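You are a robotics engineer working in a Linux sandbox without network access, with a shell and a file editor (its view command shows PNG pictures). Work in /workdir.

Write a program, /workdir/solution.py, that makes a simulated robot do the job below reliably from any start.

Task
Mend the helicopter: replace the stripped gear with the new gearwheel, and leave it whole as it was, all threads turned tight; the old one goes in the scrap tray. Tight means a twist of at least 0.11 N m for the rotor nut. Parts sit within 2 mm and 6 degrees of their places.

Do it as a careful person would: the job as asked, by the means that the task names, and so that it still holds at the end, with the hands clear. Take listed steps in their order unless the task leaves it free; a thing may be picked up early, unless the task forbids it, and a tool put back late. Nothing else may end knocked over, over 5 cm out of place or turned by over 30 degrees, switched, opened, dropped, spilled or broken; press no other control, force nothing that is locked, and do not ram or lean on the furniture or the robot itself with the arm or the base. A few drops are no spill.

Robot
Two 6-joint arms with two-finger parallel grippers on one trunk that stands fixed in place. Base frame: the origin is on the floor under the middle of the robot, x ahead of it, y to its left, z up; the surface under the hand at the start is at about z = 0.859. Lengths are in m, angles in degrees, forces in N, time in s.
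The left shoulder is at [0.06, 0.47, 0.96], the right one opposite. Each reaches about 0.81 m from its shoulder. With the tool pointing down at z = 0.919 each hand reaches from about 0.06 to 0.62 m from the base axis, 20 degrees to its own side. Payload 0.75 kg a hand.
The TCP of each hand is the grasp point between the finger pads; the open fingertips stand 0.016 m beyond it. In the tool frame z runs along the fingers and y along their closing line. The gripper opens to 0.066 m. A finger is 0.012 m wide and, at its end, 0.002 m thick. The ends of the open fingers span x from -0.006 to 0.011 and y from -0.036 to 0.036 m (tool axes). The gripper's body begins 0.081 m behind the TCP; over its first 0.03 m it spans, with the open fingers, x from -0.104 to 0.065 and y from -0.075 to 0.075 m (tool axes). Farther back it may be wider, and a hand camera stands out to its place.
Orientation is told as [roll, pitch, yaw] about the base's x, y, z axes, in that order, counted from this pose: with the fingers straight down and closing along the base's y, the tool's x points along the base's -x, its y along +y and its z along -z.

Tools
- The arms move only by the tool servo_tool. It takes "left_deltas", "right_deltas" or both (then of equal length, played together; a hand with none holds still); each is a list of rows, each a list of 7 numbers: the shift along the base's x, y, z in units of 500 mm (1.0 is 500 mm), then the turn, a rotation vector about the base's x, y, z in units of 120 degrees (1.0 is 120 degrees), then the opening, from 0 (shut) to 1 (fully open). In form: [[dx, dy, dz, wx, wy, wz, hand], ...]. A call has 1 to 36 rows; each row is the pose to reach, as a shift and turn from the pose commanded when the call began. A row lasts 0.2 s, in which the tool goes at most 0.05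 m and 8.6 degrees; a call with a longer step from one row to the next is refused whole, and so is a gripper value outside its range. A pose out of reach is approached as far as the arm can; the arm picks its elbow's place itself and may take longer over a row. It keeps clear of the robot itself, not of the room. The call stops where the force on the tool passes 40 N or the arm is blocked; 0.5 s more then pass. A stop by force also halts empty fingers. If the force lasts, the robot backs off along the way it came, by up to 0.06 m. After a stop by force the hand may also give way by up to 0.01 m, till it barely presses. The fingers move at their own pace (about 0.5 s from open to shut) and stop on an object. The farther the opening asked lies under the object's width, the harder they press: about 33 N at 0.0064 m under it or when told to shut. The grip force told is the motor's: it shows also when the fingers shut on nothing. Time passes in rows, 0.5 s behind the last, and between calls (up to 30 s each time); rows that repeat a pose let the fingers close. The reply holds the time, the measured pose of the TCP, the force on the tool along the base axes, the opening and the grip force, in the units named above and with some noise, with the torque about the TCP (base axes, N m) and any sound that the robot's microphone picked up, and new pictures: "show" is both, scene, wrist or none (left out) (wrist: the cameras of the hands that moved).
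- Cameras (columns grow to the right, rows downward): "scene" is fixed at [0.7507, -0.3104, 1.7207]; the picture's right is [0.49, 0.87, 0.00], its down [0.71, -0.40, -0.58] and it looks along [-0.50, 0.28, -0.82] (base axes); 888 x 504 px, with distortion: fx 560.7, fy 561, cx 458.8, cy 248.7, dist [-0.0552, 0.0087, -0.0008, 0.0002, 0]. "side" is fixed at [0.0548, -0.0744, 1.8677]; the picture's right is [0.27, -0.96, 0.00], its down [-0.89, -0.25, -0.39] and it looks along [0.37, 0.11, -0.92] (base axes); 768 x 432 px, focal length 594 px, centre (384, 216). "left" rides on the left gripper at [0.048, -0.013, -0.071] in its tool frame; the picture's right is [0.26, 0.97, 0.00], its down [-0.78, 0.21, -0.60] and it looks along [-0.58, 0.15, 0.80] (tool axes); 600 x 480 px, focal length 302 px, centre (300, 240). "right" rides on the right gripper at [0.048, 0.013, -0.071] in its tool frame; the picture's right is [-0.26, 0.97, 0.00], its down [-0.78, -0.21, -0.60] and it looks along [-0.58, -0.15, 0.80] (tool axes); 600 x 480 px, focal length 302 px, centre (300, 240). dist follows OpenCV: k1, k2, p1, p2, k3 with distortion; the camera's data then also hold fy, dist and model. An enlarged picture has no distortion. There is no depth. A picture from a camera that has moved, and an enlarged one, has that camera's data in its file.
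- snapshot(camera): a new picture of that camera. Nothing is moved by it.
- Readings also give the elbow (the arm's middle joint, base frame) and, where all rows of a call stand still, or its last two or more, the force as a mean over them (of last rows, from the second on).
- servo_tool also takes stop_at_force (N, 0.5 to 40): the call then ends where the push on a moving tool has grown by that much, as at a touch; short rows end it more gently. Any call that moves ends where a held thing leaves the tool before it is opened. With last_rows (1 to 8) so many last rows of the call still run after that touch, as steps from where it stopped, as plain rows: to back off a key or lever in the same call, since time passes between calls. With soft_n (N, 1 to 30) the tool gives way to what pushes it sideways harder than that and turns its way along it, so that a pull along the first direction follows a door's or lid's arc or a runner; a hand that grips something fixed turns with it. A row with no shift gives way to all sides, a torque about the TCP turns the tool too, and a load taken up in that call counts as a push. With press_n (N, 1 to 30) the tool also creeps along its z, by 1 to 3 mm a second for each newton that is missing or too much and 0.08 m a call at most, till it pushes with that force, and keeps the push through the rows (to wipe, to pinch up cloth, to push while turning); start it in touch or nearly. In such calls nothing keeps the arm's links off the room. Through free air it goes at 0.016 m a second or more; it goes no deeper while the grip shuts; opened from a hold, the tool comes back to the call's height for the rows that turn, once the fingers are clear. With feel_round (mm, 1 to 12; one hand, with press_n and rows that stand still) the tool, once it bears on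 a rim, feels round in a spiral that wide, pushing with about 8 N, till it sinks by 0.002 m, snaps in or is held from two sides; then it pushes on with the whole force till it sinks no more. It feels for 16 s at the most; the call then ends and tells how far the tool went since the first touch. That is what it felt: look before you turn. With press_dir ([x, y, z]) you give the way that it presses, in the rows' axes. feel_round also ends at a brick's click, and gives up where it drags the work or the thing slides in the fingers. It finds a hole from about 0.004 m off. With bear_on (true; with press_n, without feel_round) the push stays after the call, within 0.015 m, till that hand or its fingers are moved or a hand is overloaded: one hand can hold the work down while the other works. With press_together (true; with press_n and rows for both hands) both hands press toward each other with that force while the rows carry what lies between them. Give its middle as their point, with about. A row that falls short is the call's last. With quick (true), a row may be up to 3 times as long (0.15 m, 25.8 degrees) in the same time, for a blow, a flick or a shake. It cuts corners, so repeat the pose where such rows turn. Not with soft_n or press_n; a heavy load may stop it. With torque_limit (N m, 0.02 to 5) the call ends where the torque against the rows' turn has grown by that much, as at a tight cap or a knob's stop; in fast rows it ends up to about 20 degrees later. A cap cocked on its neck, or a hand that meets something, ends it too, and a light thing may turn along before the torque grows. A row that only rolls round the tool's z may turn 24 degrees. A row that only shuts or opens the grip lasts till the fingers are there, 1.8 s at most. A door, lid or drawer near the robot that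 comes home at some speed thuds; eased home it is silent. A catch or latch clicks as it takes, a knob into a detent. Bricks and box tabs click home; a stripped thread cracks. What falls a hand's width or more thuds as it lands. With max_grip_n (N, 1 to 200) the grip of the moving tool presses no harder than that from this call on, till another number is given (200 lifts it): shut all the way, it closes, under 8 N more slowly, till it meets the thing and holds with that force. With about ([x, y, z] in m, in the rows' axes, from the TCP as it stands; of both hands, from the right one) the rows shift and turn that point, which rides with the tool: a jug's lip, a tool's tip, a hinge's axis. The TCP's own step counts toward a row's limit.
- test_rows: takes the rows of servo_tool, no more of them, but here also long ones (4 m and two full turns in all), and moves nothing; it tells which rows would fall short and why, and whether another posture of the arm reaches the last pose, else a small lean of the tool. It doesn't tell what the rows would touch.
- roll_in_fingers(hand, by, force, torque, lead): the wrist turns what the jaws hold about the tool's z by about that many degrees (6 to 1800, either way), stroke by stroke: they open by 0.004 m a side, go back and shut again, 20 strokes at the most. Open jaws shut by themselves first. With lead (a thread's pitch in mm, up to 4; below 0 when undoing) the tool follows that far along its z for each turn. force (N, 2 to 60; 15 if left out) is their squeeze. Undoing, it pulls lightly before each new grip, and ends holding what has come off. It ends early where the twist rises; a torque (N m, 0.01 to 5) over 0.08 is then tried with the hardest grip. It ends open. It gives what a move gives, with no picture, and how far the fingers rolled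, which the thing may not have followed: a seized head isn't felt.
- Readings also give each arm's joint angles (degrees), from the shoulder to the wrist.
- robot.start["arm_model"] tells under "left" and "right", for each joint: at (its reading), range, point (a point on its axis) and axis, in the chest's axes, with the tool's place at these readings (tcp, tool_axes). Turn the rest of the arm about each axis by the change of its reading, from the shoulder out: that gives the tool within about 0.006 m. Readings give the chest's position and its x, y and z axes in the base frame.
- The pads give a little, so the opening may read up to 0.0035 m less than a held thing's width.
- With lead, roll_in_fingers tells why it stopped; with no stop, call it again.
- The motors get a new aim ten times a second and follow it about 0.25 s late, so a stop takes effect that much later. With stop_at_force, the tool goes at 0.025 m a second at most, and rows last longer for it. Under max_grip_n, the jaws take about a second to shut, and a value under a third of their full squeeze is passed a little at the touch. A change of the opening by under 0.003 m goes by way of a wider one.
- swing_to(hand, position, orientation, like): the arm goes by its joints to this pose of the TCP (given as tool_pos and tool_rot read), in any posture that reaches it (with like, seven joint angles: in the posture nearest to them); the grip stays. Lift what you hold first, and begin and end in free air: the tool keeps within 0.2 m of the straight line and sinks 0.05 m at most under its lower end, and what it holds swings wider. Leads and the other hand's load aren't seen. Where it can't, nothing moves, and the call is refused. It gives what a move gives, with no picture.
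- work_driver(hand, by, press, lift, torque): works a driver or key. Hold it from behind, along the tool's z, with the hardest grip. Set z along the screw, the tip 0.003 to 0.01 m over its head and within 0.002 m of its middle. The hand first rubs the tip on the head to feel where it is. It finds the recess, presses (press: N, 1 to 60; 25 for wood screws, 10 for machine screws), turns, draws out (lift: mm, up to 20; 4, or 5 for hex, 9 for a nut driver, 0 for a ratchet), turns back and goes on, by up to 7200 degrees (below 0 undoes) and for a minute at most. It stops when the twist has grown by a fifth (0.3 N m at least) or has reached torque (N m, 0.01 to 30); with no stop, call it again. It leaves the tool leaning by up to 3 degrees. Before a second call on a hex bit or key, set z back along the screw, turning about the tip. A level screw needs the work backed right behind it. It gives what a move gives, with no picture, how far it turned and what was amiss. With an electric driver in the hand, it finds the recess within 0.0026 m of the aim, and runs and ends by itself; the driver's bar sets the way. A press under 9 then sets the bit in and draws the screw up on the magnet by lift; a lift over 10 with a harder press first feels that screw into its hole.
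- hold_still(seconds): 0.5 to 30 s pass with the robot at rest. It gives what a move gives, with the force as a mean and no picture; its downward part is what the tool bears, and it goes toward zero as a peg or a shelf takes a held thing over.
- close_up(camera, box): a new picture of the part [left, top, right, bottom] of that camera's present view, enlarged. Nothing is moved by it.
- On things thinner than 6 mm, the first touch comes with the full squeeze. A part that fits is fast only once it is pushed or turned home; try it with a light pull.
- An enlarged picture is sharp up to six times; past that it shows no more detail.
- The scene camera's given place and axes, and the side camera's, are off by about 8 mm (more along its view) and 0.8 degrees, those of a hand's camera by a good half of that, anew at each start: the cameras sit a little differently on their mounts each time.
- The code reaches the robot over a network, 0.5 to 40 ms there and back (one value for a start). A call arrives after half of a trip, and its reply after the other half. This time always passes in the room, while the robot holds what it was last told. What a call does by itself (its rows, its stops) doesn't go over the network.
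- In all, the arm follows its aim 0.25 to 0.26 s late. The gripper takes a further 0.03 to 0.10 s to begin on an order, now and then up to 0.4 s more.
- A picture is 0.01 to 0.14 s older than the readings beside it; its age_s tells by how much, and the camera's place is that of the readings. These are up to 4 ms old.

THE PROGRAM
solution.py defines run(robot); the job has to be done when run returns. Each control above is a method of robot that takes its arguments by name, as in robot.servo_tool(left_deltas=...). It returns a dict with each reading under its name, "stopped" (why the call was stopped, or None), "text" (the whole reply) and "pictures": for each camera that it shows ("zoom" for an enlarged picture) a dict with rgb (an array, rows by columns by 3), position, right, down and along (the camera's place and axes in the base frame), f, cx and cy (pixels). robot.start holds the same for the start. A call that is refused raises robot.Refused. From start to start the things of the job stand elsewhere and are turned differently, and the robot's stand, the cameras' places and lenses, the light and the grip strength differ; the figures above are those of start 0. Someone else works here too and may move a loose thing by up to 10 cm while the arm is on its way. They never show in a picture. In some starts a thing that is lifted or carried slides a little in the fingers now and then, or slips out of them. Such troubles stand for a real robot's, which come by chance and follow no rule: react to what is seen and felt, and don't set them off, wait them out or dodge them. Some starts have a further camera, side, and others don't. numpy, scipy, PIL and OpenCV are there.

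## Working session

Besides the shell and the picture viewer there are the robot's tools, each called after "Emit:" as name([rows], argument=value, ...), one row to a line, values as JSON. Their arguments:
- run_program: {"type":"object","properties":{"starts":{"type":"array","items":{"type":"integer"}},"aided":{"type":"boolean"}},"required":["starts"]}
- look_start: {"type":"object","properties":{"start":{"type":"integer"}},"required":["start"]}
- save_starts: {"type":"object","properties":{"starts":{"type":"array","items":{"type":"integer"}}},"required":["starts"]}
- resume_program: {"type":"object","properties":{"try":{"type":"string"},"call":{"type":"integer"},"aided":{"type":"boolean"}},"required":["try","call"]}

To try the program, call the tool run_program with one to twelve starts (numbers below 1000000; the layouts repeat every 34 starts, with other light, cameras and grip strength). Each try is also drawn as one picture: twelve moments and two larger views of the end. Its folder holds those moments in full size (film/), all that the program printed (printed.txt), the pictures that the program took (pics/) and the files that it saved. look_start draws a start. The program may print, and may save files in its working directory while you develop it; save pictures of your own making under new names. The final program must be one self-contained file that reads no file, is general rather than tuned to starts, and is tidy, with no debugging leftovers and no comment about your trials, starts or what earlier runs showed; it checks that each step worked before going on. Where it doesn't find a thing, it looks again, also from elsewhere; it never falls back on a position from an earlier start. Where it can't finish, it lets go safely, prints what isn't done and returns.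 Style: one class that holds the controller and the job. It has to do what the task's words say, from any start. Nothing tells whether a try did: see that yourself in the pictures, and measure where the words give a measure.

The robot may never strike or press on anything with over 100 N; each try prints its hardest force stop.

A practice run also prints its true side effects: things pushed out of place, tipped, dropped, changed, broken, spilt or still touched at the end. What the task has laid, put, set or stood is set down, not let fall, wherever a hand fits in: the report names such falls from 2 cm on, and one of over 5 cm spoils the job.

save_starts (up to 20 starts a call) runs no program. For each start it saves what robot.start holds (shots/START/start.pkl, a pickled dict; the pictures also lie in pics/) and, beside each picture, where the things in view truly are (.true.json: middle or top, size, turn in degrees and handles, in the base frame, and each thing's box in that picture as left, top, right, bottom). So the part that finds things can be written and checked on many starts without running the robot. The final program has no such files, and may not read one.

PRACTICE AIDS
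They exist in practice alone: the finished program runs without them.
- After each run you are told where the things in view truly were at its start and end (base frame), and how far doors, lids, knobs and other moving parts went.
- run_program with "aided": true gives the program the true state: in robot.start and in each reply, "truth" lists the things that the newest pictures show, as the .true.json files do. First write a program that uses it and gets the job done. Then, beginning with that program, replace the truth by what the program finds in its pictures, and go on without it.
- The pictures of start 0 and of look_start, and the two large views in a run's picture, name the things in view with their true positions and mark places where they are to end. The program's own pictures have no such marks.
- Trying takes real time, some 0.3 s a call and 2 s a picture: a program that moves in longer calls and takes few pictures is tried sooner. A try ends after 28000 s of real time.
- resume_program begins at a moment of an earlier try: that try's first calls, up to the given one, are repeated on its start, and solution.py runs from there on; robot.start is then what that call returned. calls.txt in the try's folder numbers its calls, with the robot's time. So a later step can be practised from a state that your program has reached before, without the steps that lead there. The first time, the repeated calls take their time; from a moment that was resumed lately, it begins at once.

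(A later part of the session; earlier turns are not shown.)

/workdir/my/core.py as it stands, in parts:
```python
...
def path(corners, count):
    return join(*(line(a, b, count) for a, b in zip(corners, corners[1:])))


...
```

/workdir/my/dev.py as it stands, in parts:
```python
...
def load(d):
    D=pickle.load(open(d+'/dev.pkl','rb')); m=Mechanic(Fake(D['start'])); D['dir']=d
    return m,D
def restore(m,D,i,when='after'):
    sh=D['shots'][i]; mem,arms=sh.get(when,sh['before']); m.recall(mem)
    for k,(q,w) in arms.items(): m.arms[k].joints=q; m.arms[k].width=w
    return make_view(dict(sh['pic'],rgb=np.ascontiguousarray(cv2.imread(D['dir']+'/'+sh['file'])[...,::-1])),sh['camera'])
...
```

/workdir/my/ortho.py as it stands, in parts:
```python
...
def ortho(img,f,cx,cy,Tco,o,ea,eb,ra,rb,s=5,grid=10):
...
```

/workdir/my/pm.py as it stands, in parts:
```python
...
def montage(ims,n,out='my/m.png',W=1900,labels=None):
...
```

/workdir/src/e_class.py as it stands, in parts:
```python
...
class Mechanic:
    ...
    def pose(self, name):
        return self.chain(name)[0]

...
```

Emit:
resume_program(try="012_start0", call=187, aided=true)

```text
start 0: the program ran to its end; ended at 546 s after 200 calls; force stops 0; side effects: none; picture: runs/013_start0/film.png
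truly, at the start (base frame, m): gearwheel middle [0.348, 0.279, 0.876], turned -93.0 degrees; bearing bridge middle [0.448, 0.12, 0.945], turned -90.0 degrees; swashplate middle [0.448, 0.12, 0.961], turned -90.0 degrees; rotor head middle [0.448, 0.12, 0.985], turned -90.0 degrees; rotor nut middle [0.448, 0.12, 1.006], turned -90.0 degrees; stripped gear middle [0.448, 0.12, 0.928], turned -90.0 degrees; scrap tray top [0.413, -0.265, 0.872], turned -90.0 degrees; model helicopter middle [0.448, 0.042, 0.938], turned -90.0 degrees; scrap tray middle [0.413, -0.265, 0.881], turned -90.0 degrees; nut driver middle [0.605, 0.27, 0.877], turned 180.0 degrees; brass wool ball middle [0.62, -0.04, 0.888], turned -90.0 degrees
truly, at the end (base frame, m): gearwheel middle [0.348, 0.279, 0.876], turned -93.0 degrees; bearing bridge middle [0.532, 0.415, 0.875], turned -90.0 degrees; swashplate middle [0.461, 0.356, 0.877], turned 0.0 degrees; rotor head middle [0.482, 0.624, 0.883], turned -89.0 degrees; rotor nut middle [0.377, 0.394, 0.874], turned 66.0 degrees; stripped gear middle [0.35, -0.002, 0.876], turned -86.0 degrees; scrap tray top [0.413, -0.265, 0.872], turned -90.0 degrees; white battery minus lead middle [0.609, 0.633, 0.872]; white battery plus lead middle [0.616, 0.633, 0.872]; flight battery middle [0.608, 0.729, 0.883], turned -91.0 degrees; white battery plug middle [0.607, 0.559, 0.872], turned 179.0 degrees; orange battery minus lead middle [0.679, 0.673, 0.872]; orange battery plug middle [0.681, 0.6, 0.872], turned -178.0 degrees; orange battery plus lead middle [0.687, 0.673, 0.872]; blue battery plug middle [0.66, 0.51, 0.872], turned 1.0 degrees; flight battery middle [0.673, 0.769, 0.883], turned -88.0 degrees
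truly, parts that move: pitch stick turns from 0 (shut) to 27 (open) degrees: -0 at the start, -0 to -0 on the way, -0 at the end; throttle stick turns from -27 (shut) to 27 (open) degrees: -27 at the start, -27 to -27 on the way, -27 at the end; yaw gimbal turns from 0 (shut) to 25 (open) degrees: 0 at the start, 0 to 0 on the way, 0 at the end; transmitter power switch turns from -12 (shut) to 12 (open) degrees: -12 at the start, -12 to -12 on the way, -12 at the end; roll gimbal turns from 0 (shut) to 25 (open) degrees: 0 at the start, 0 to 0 on the way, 0 at the end
1 
224 shut tip [ -1.14   2.48 114.75] yaw -90.0 tilt 0.3 F [-1.4, 1.6, 0.3] Tz -0.04 w 17.3 g 23.5 
226 lift8 tip [ -0.21   1.94 122.35] yaw -90.1 tilt 0.7 F [-10.1, 10.3, -5.3] Tz 0.03 w 17.3 g 23.3 
227 lifted rotor head tip [ -0.19   2.08 161.92] yaw -90.5 tilt 0.5 F [-6.8, 5.5, -2.8] Tz 0.07 w 17.3 g 22.4 
229 rotor head in hand [ 2.67 -0.17 28.08] 0.3472507521909165
229 {'rotor head': ([0.441, 0.124, 1.032], -90.0, 0), 'helicopter': ([0.441, 0.047, 0.938], -90.0, 0)}
234 foot -1.6305622204422434
238 {'rotor head': ([0.482, 0.624, 0.883], -89.0, 0)}
248 at swashplate tip [ 0.72  1.87 88.2 ] yaw -89.9 tilt 0.1 F [7.8, -5.9, 0.1] Tz -0.05 w 50.4 g 0.0 
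249 shut tip [-0.3   2.47 88.51] yaw -89.9 tilt 0.1 F [0.3, -0.4, 0.6] Tz -0.01 w 32.8 g 22.8 
251 lift8 tip [-0.22  2.57 95.03] yaw -89.9 tilt 0.2 F [-8.0, 7.8, -3.3] Tz 0.01 w 32.8 g 23.1 
252 lifted swashplate tip [ -0.85   2.79 153.65] yaw -89.9 tilt 0.2 F [-10.5, 9.1, -4.8] Tz 0.04 w 32.8 g 22.7 
254 swashplate in hand [ 1.5   0.13 20.03] 0.4933717272095066
254 {'swashplate': ([0.44, 0.125, 1.026], -90.0, 0), 'helicopter': ([0.441, 0.047, 0.938], -90.0, 0)}
258 foot -1.0026398559141398
262 {'swashplate': ([0.461, 0.356, 0.877], 0.0, 0)}
270 at bridge tip [-0.05  1.59 70.57] yaw -90.3 tilt 0.2 F [7.4, -5.9, 1.1] Tz -0.1 w 36.1 g 0.0 
271 shut tip [-0.25  1.39 70.77] yaw -90.3 tilt 0.2 F [8.6, -5.7, -0.6] Tz -0.08 w 19.7 g 24.9 
273 lift8 tip [-1.33  1.22 76.94] yaw -90.7 tilt 0.5 F [-0.1, -0.2, -5.2] Tz 0.1 w 19.7 g 24.3 
274 lifted bridge tip [ -0.71   1.69 147.86] yaw -90.8 tilt 0.5 F [-10.5, 9.4, -4.7] Tz -0.05 w 19.7 g 24.1 
276 bridge in hand [ 1.27  0.17 17.08] 0.92465228742779
276 {'bridge': ([0.44, 0.124, 1.023], -91.0, 0), 'helicopter': ([0.438, 0.047, 0.938], -91.0, 0)}
280 foot -1.7323572739012434
284 {'bridge': ([0.532, 0.415, 0.875], -90.0, 0)}
292 at old gear tip [-0.69  1.41 59.66] yaw -91.0 tilt 0.1 F [2.8, -1.6, 5.1] Tz -0.08 w 35.8 g 0.0 
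293 shut tip [-1.15  1.28 59.65] yaw -91.0 tilt 0.3 F [0.6, -0.1, 5.1] Tz 0.0 w 18.9 g 23.1 
295 lift8 tip [-1.07  2.06 68.7 ] yaw -91.0 tilt 0.4 F [0.2, 0.6, -3.6] Tz -0.09 w 18.9 g 23.2 
296 lifted old gear tip [ -1.54   3.01 156.85] yaw -90.9 tilt 0.3 F [-9.3, 9.0, -5.6] Tz -0.06 w 18.9 g 22.9 
298 old gear in hand [ 1.74  1.29 25.34] 2.6861459221389623
298 {'old gear': ([0.438, 0.126, 1.025], -86.0, 0), 'helicopter': ([0.437, 0.047, 0.938], -91.0, 0)}
302 foot 0.2289149567120603
306 {'old gear': ([0.35, -0.002, 0.876], -86.0, 0)}
307 checkpoint
```

```bash
cd /workdir && python3 - <<'E'
import pickle
D=pickle.load(open('runs/013_start0/dev.pkl','rb')); print([(i,s['tag']) for i,s in enumerate(D['shots']) if i==0 or s['tag']!=D['shots'][i-1]['tag']])
E
python3 my/dev.py runs/013_start0 4 '[2,10,11,14,15,18,19,22,26,27,34,35]'
```

```text
[(0, 'stroke'), (1, 'held nut'), (3, 'low nut'), (4, 'put nut'), (5, 'above rotor head'), (7, 'near rotor head'), (8, 'grip rotor head'), (9, 'held rotor head'), (11, 'low rotor head'), (12, 'put rotor head'), (13, 'above swashplate'), (15, 'near swashplate'), (16, 'grip swashplate'), (17, 'held swashplate'), (19, 'low swashplate'), (20, 'put swashplate'), (21, 'above bridge'), (23, 'near bridge'), (24, 'grip bridge'), (25, 'held bridge'), (27, 'low bridge'), (28, 'put bridge'), (29, 'above old gear'), (31, 'near old gear'), (32, 'grip old gear'), (33, 'held old gear'), (35, 'low old gear'), (36, 'put old gear'), (37, 'body'), (53, 'new gear'), (59, 'nut'), (65, 'swashplate'), (71, 'bridge'), (77, 'rotor head')]
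83
```

View /workdir/my/m.png

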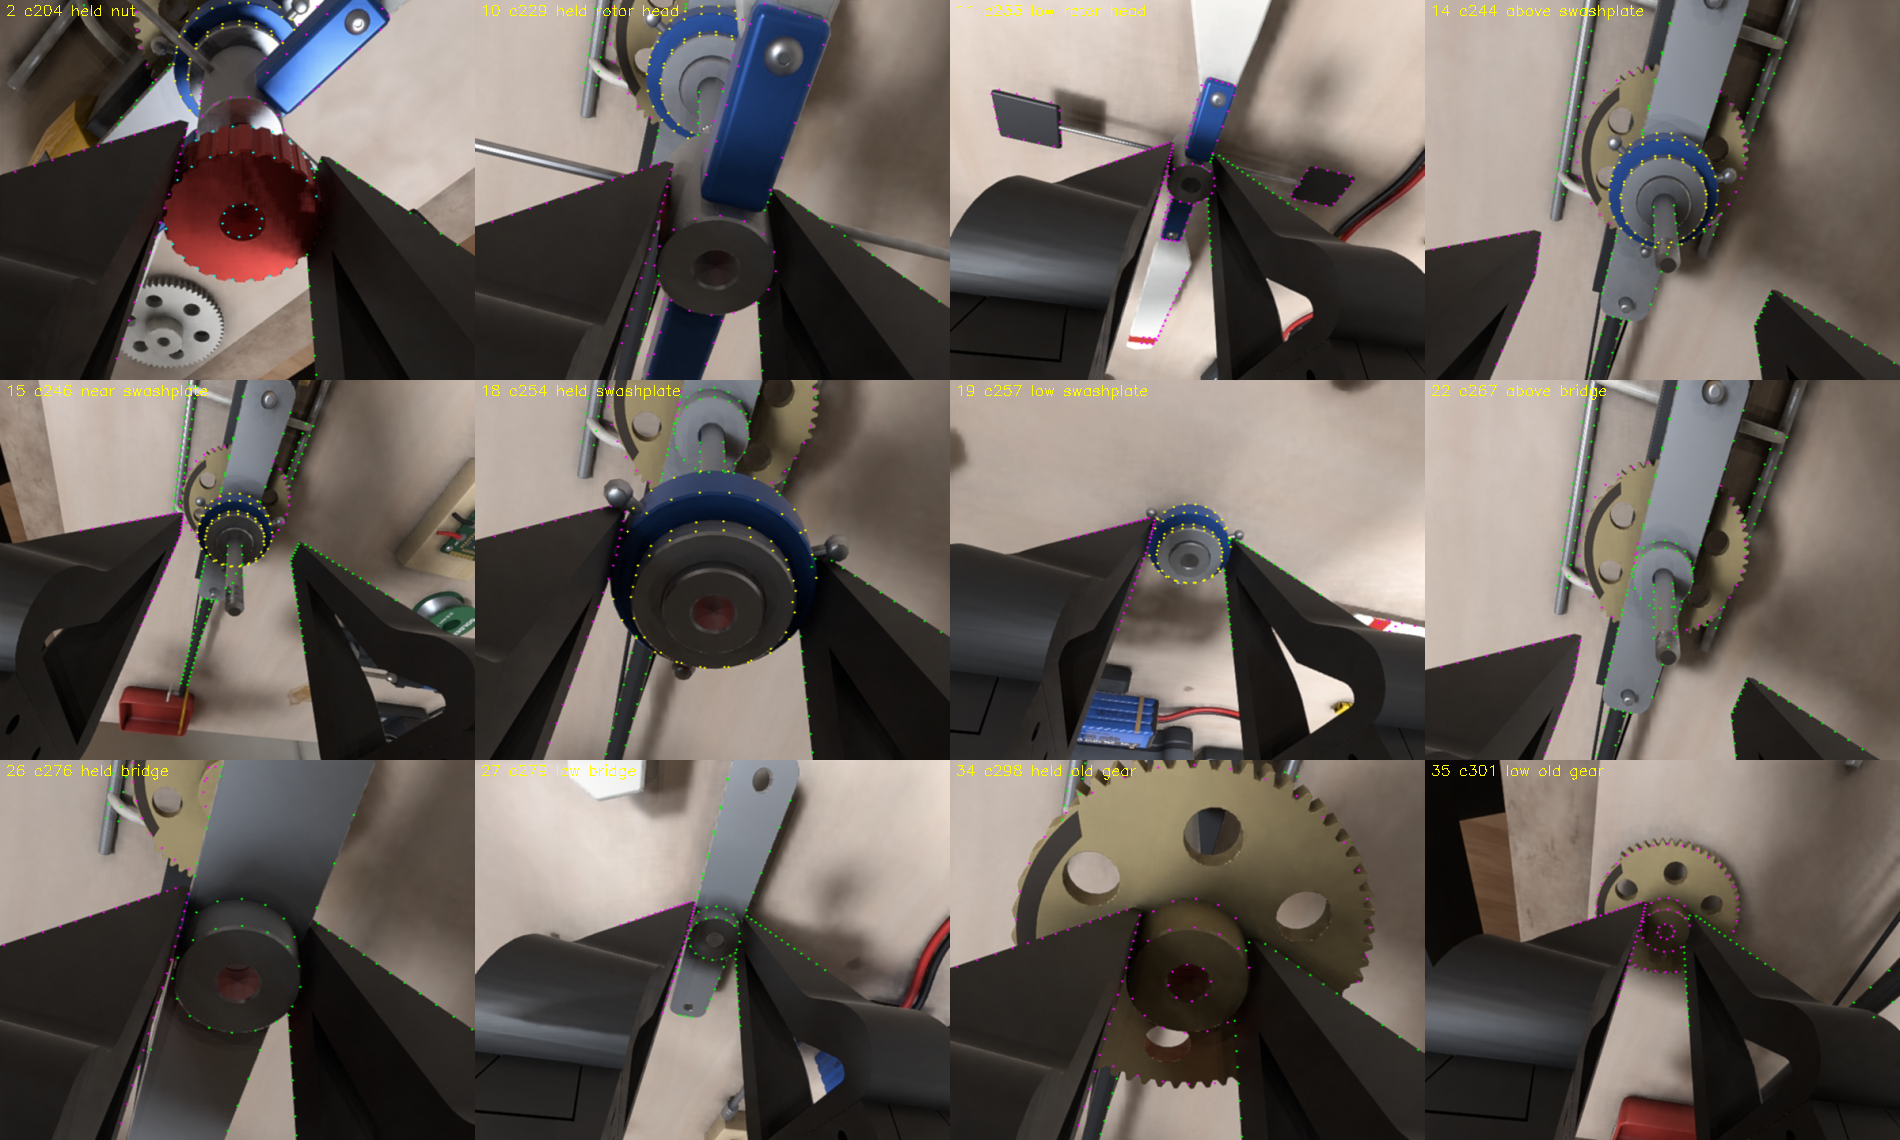

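```bash
cd /workdir && python3 my/dev.py runs/013_start0 3 '[37,38,39,40,42,45,46,48,50]' && cp my/m.png /tmp/m1.png && python3 my/dev.py runs/013_start0 4 '[53,54,58,60,62,64,66,70,71,74,77,78]' raw
```

```text
83
83
```

View /tmp/m1.png

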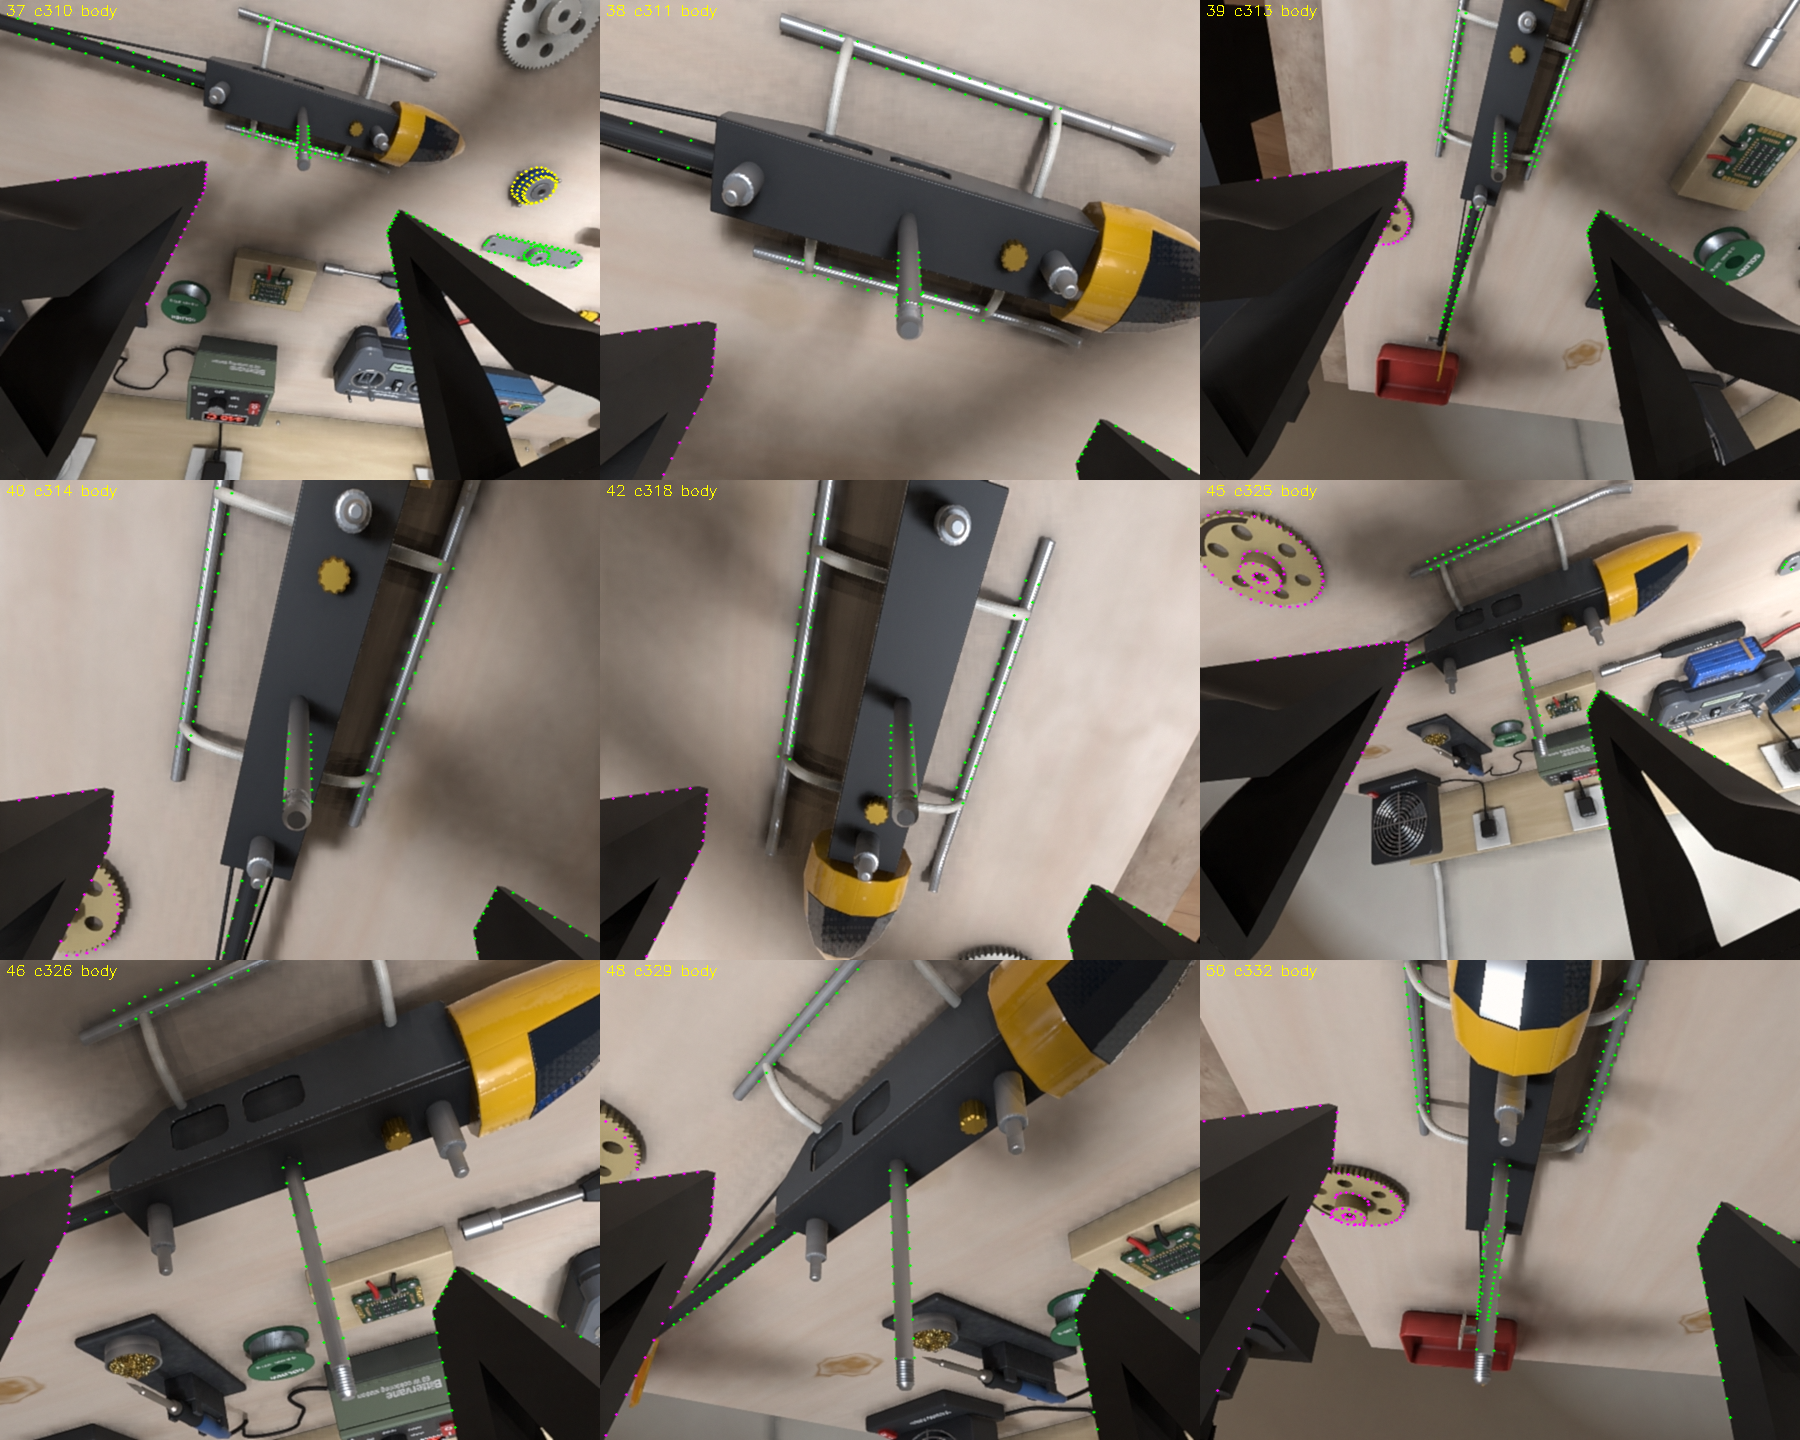

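View /workdir/my/m.png

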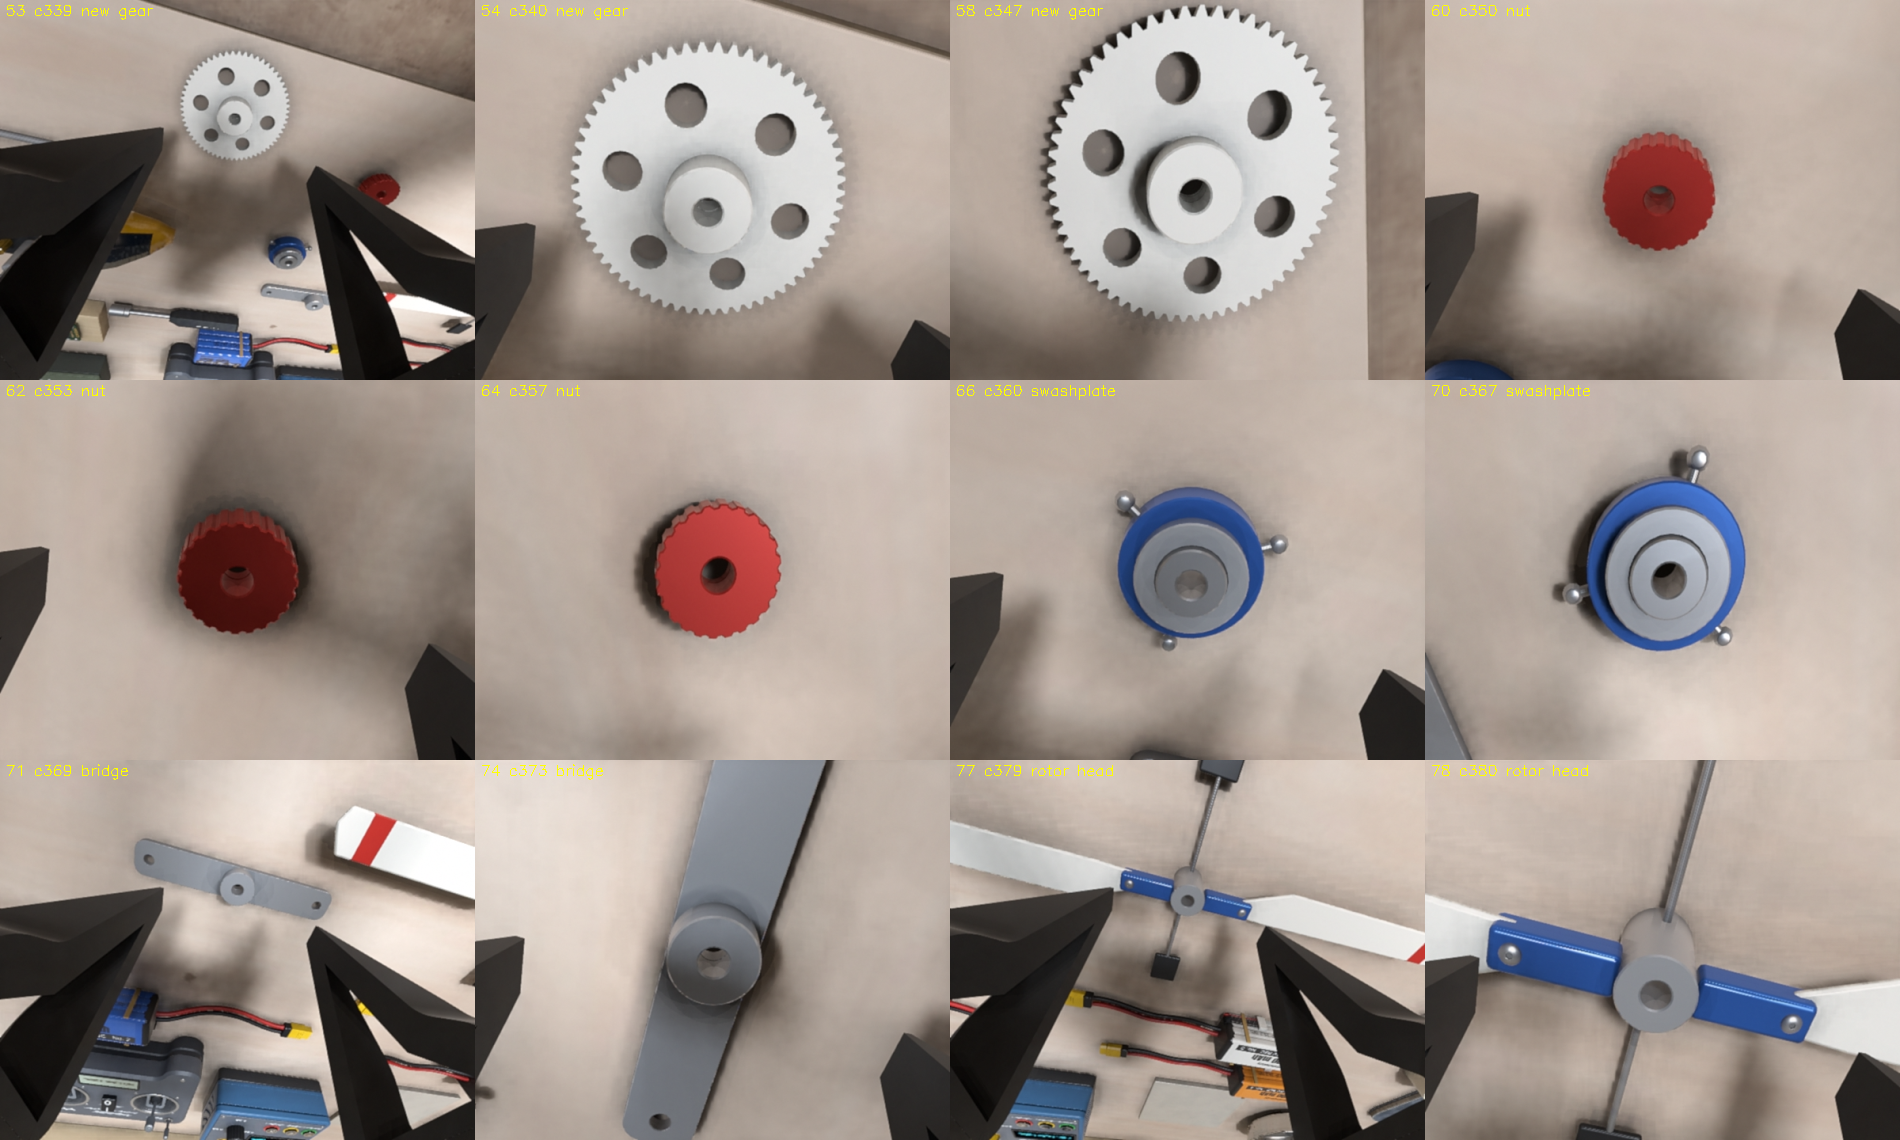

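```bash
cd /workdir && cat > /tmp/a.py <<'E'
import sys; sys.path.insert(0,'/workdir/my')
from dev import *; from ortho import ortho; from pm import montage
m,D=load('runs/013_start0'); ims=[]
for i,o,ea,eb,ra,rb in [(38,(0,0,50),(0,1,0),(-1,0,0),(-80,110),(-50,50)),(37,(0,0,2.5),(0,1,0),(-1,0,0),(-80,110),(-50,50)),(46,(0,0,0),(0,1,0),(0,0,1),(-80,110),(45,145)),(45,(-14,0,0),(0,1,0),(0,0,1),(-80,110),(-10,90)),
   (50,(0,62,0),(1,0,0),(0,0,1),(-95,95),(-10,90)),(40,(0,-37,0),(1,0,0),(0,0,1),(-95,95),(-10,90))]:
    v=restore(m,D,i); T=inv(m.pose(v.camera))@m.pose('helicopter'); img=(255*(v.rgb/255.)**.7).astype(np.uint8)
    ims.append(ortho(img,v.f,v.centre[0]+.5,v.centre[1]+.5,T,o,ea,eb,ra,rb))
montage(ims,2)
E
python3 /tmp/a.py
```

```text
(no output)
```

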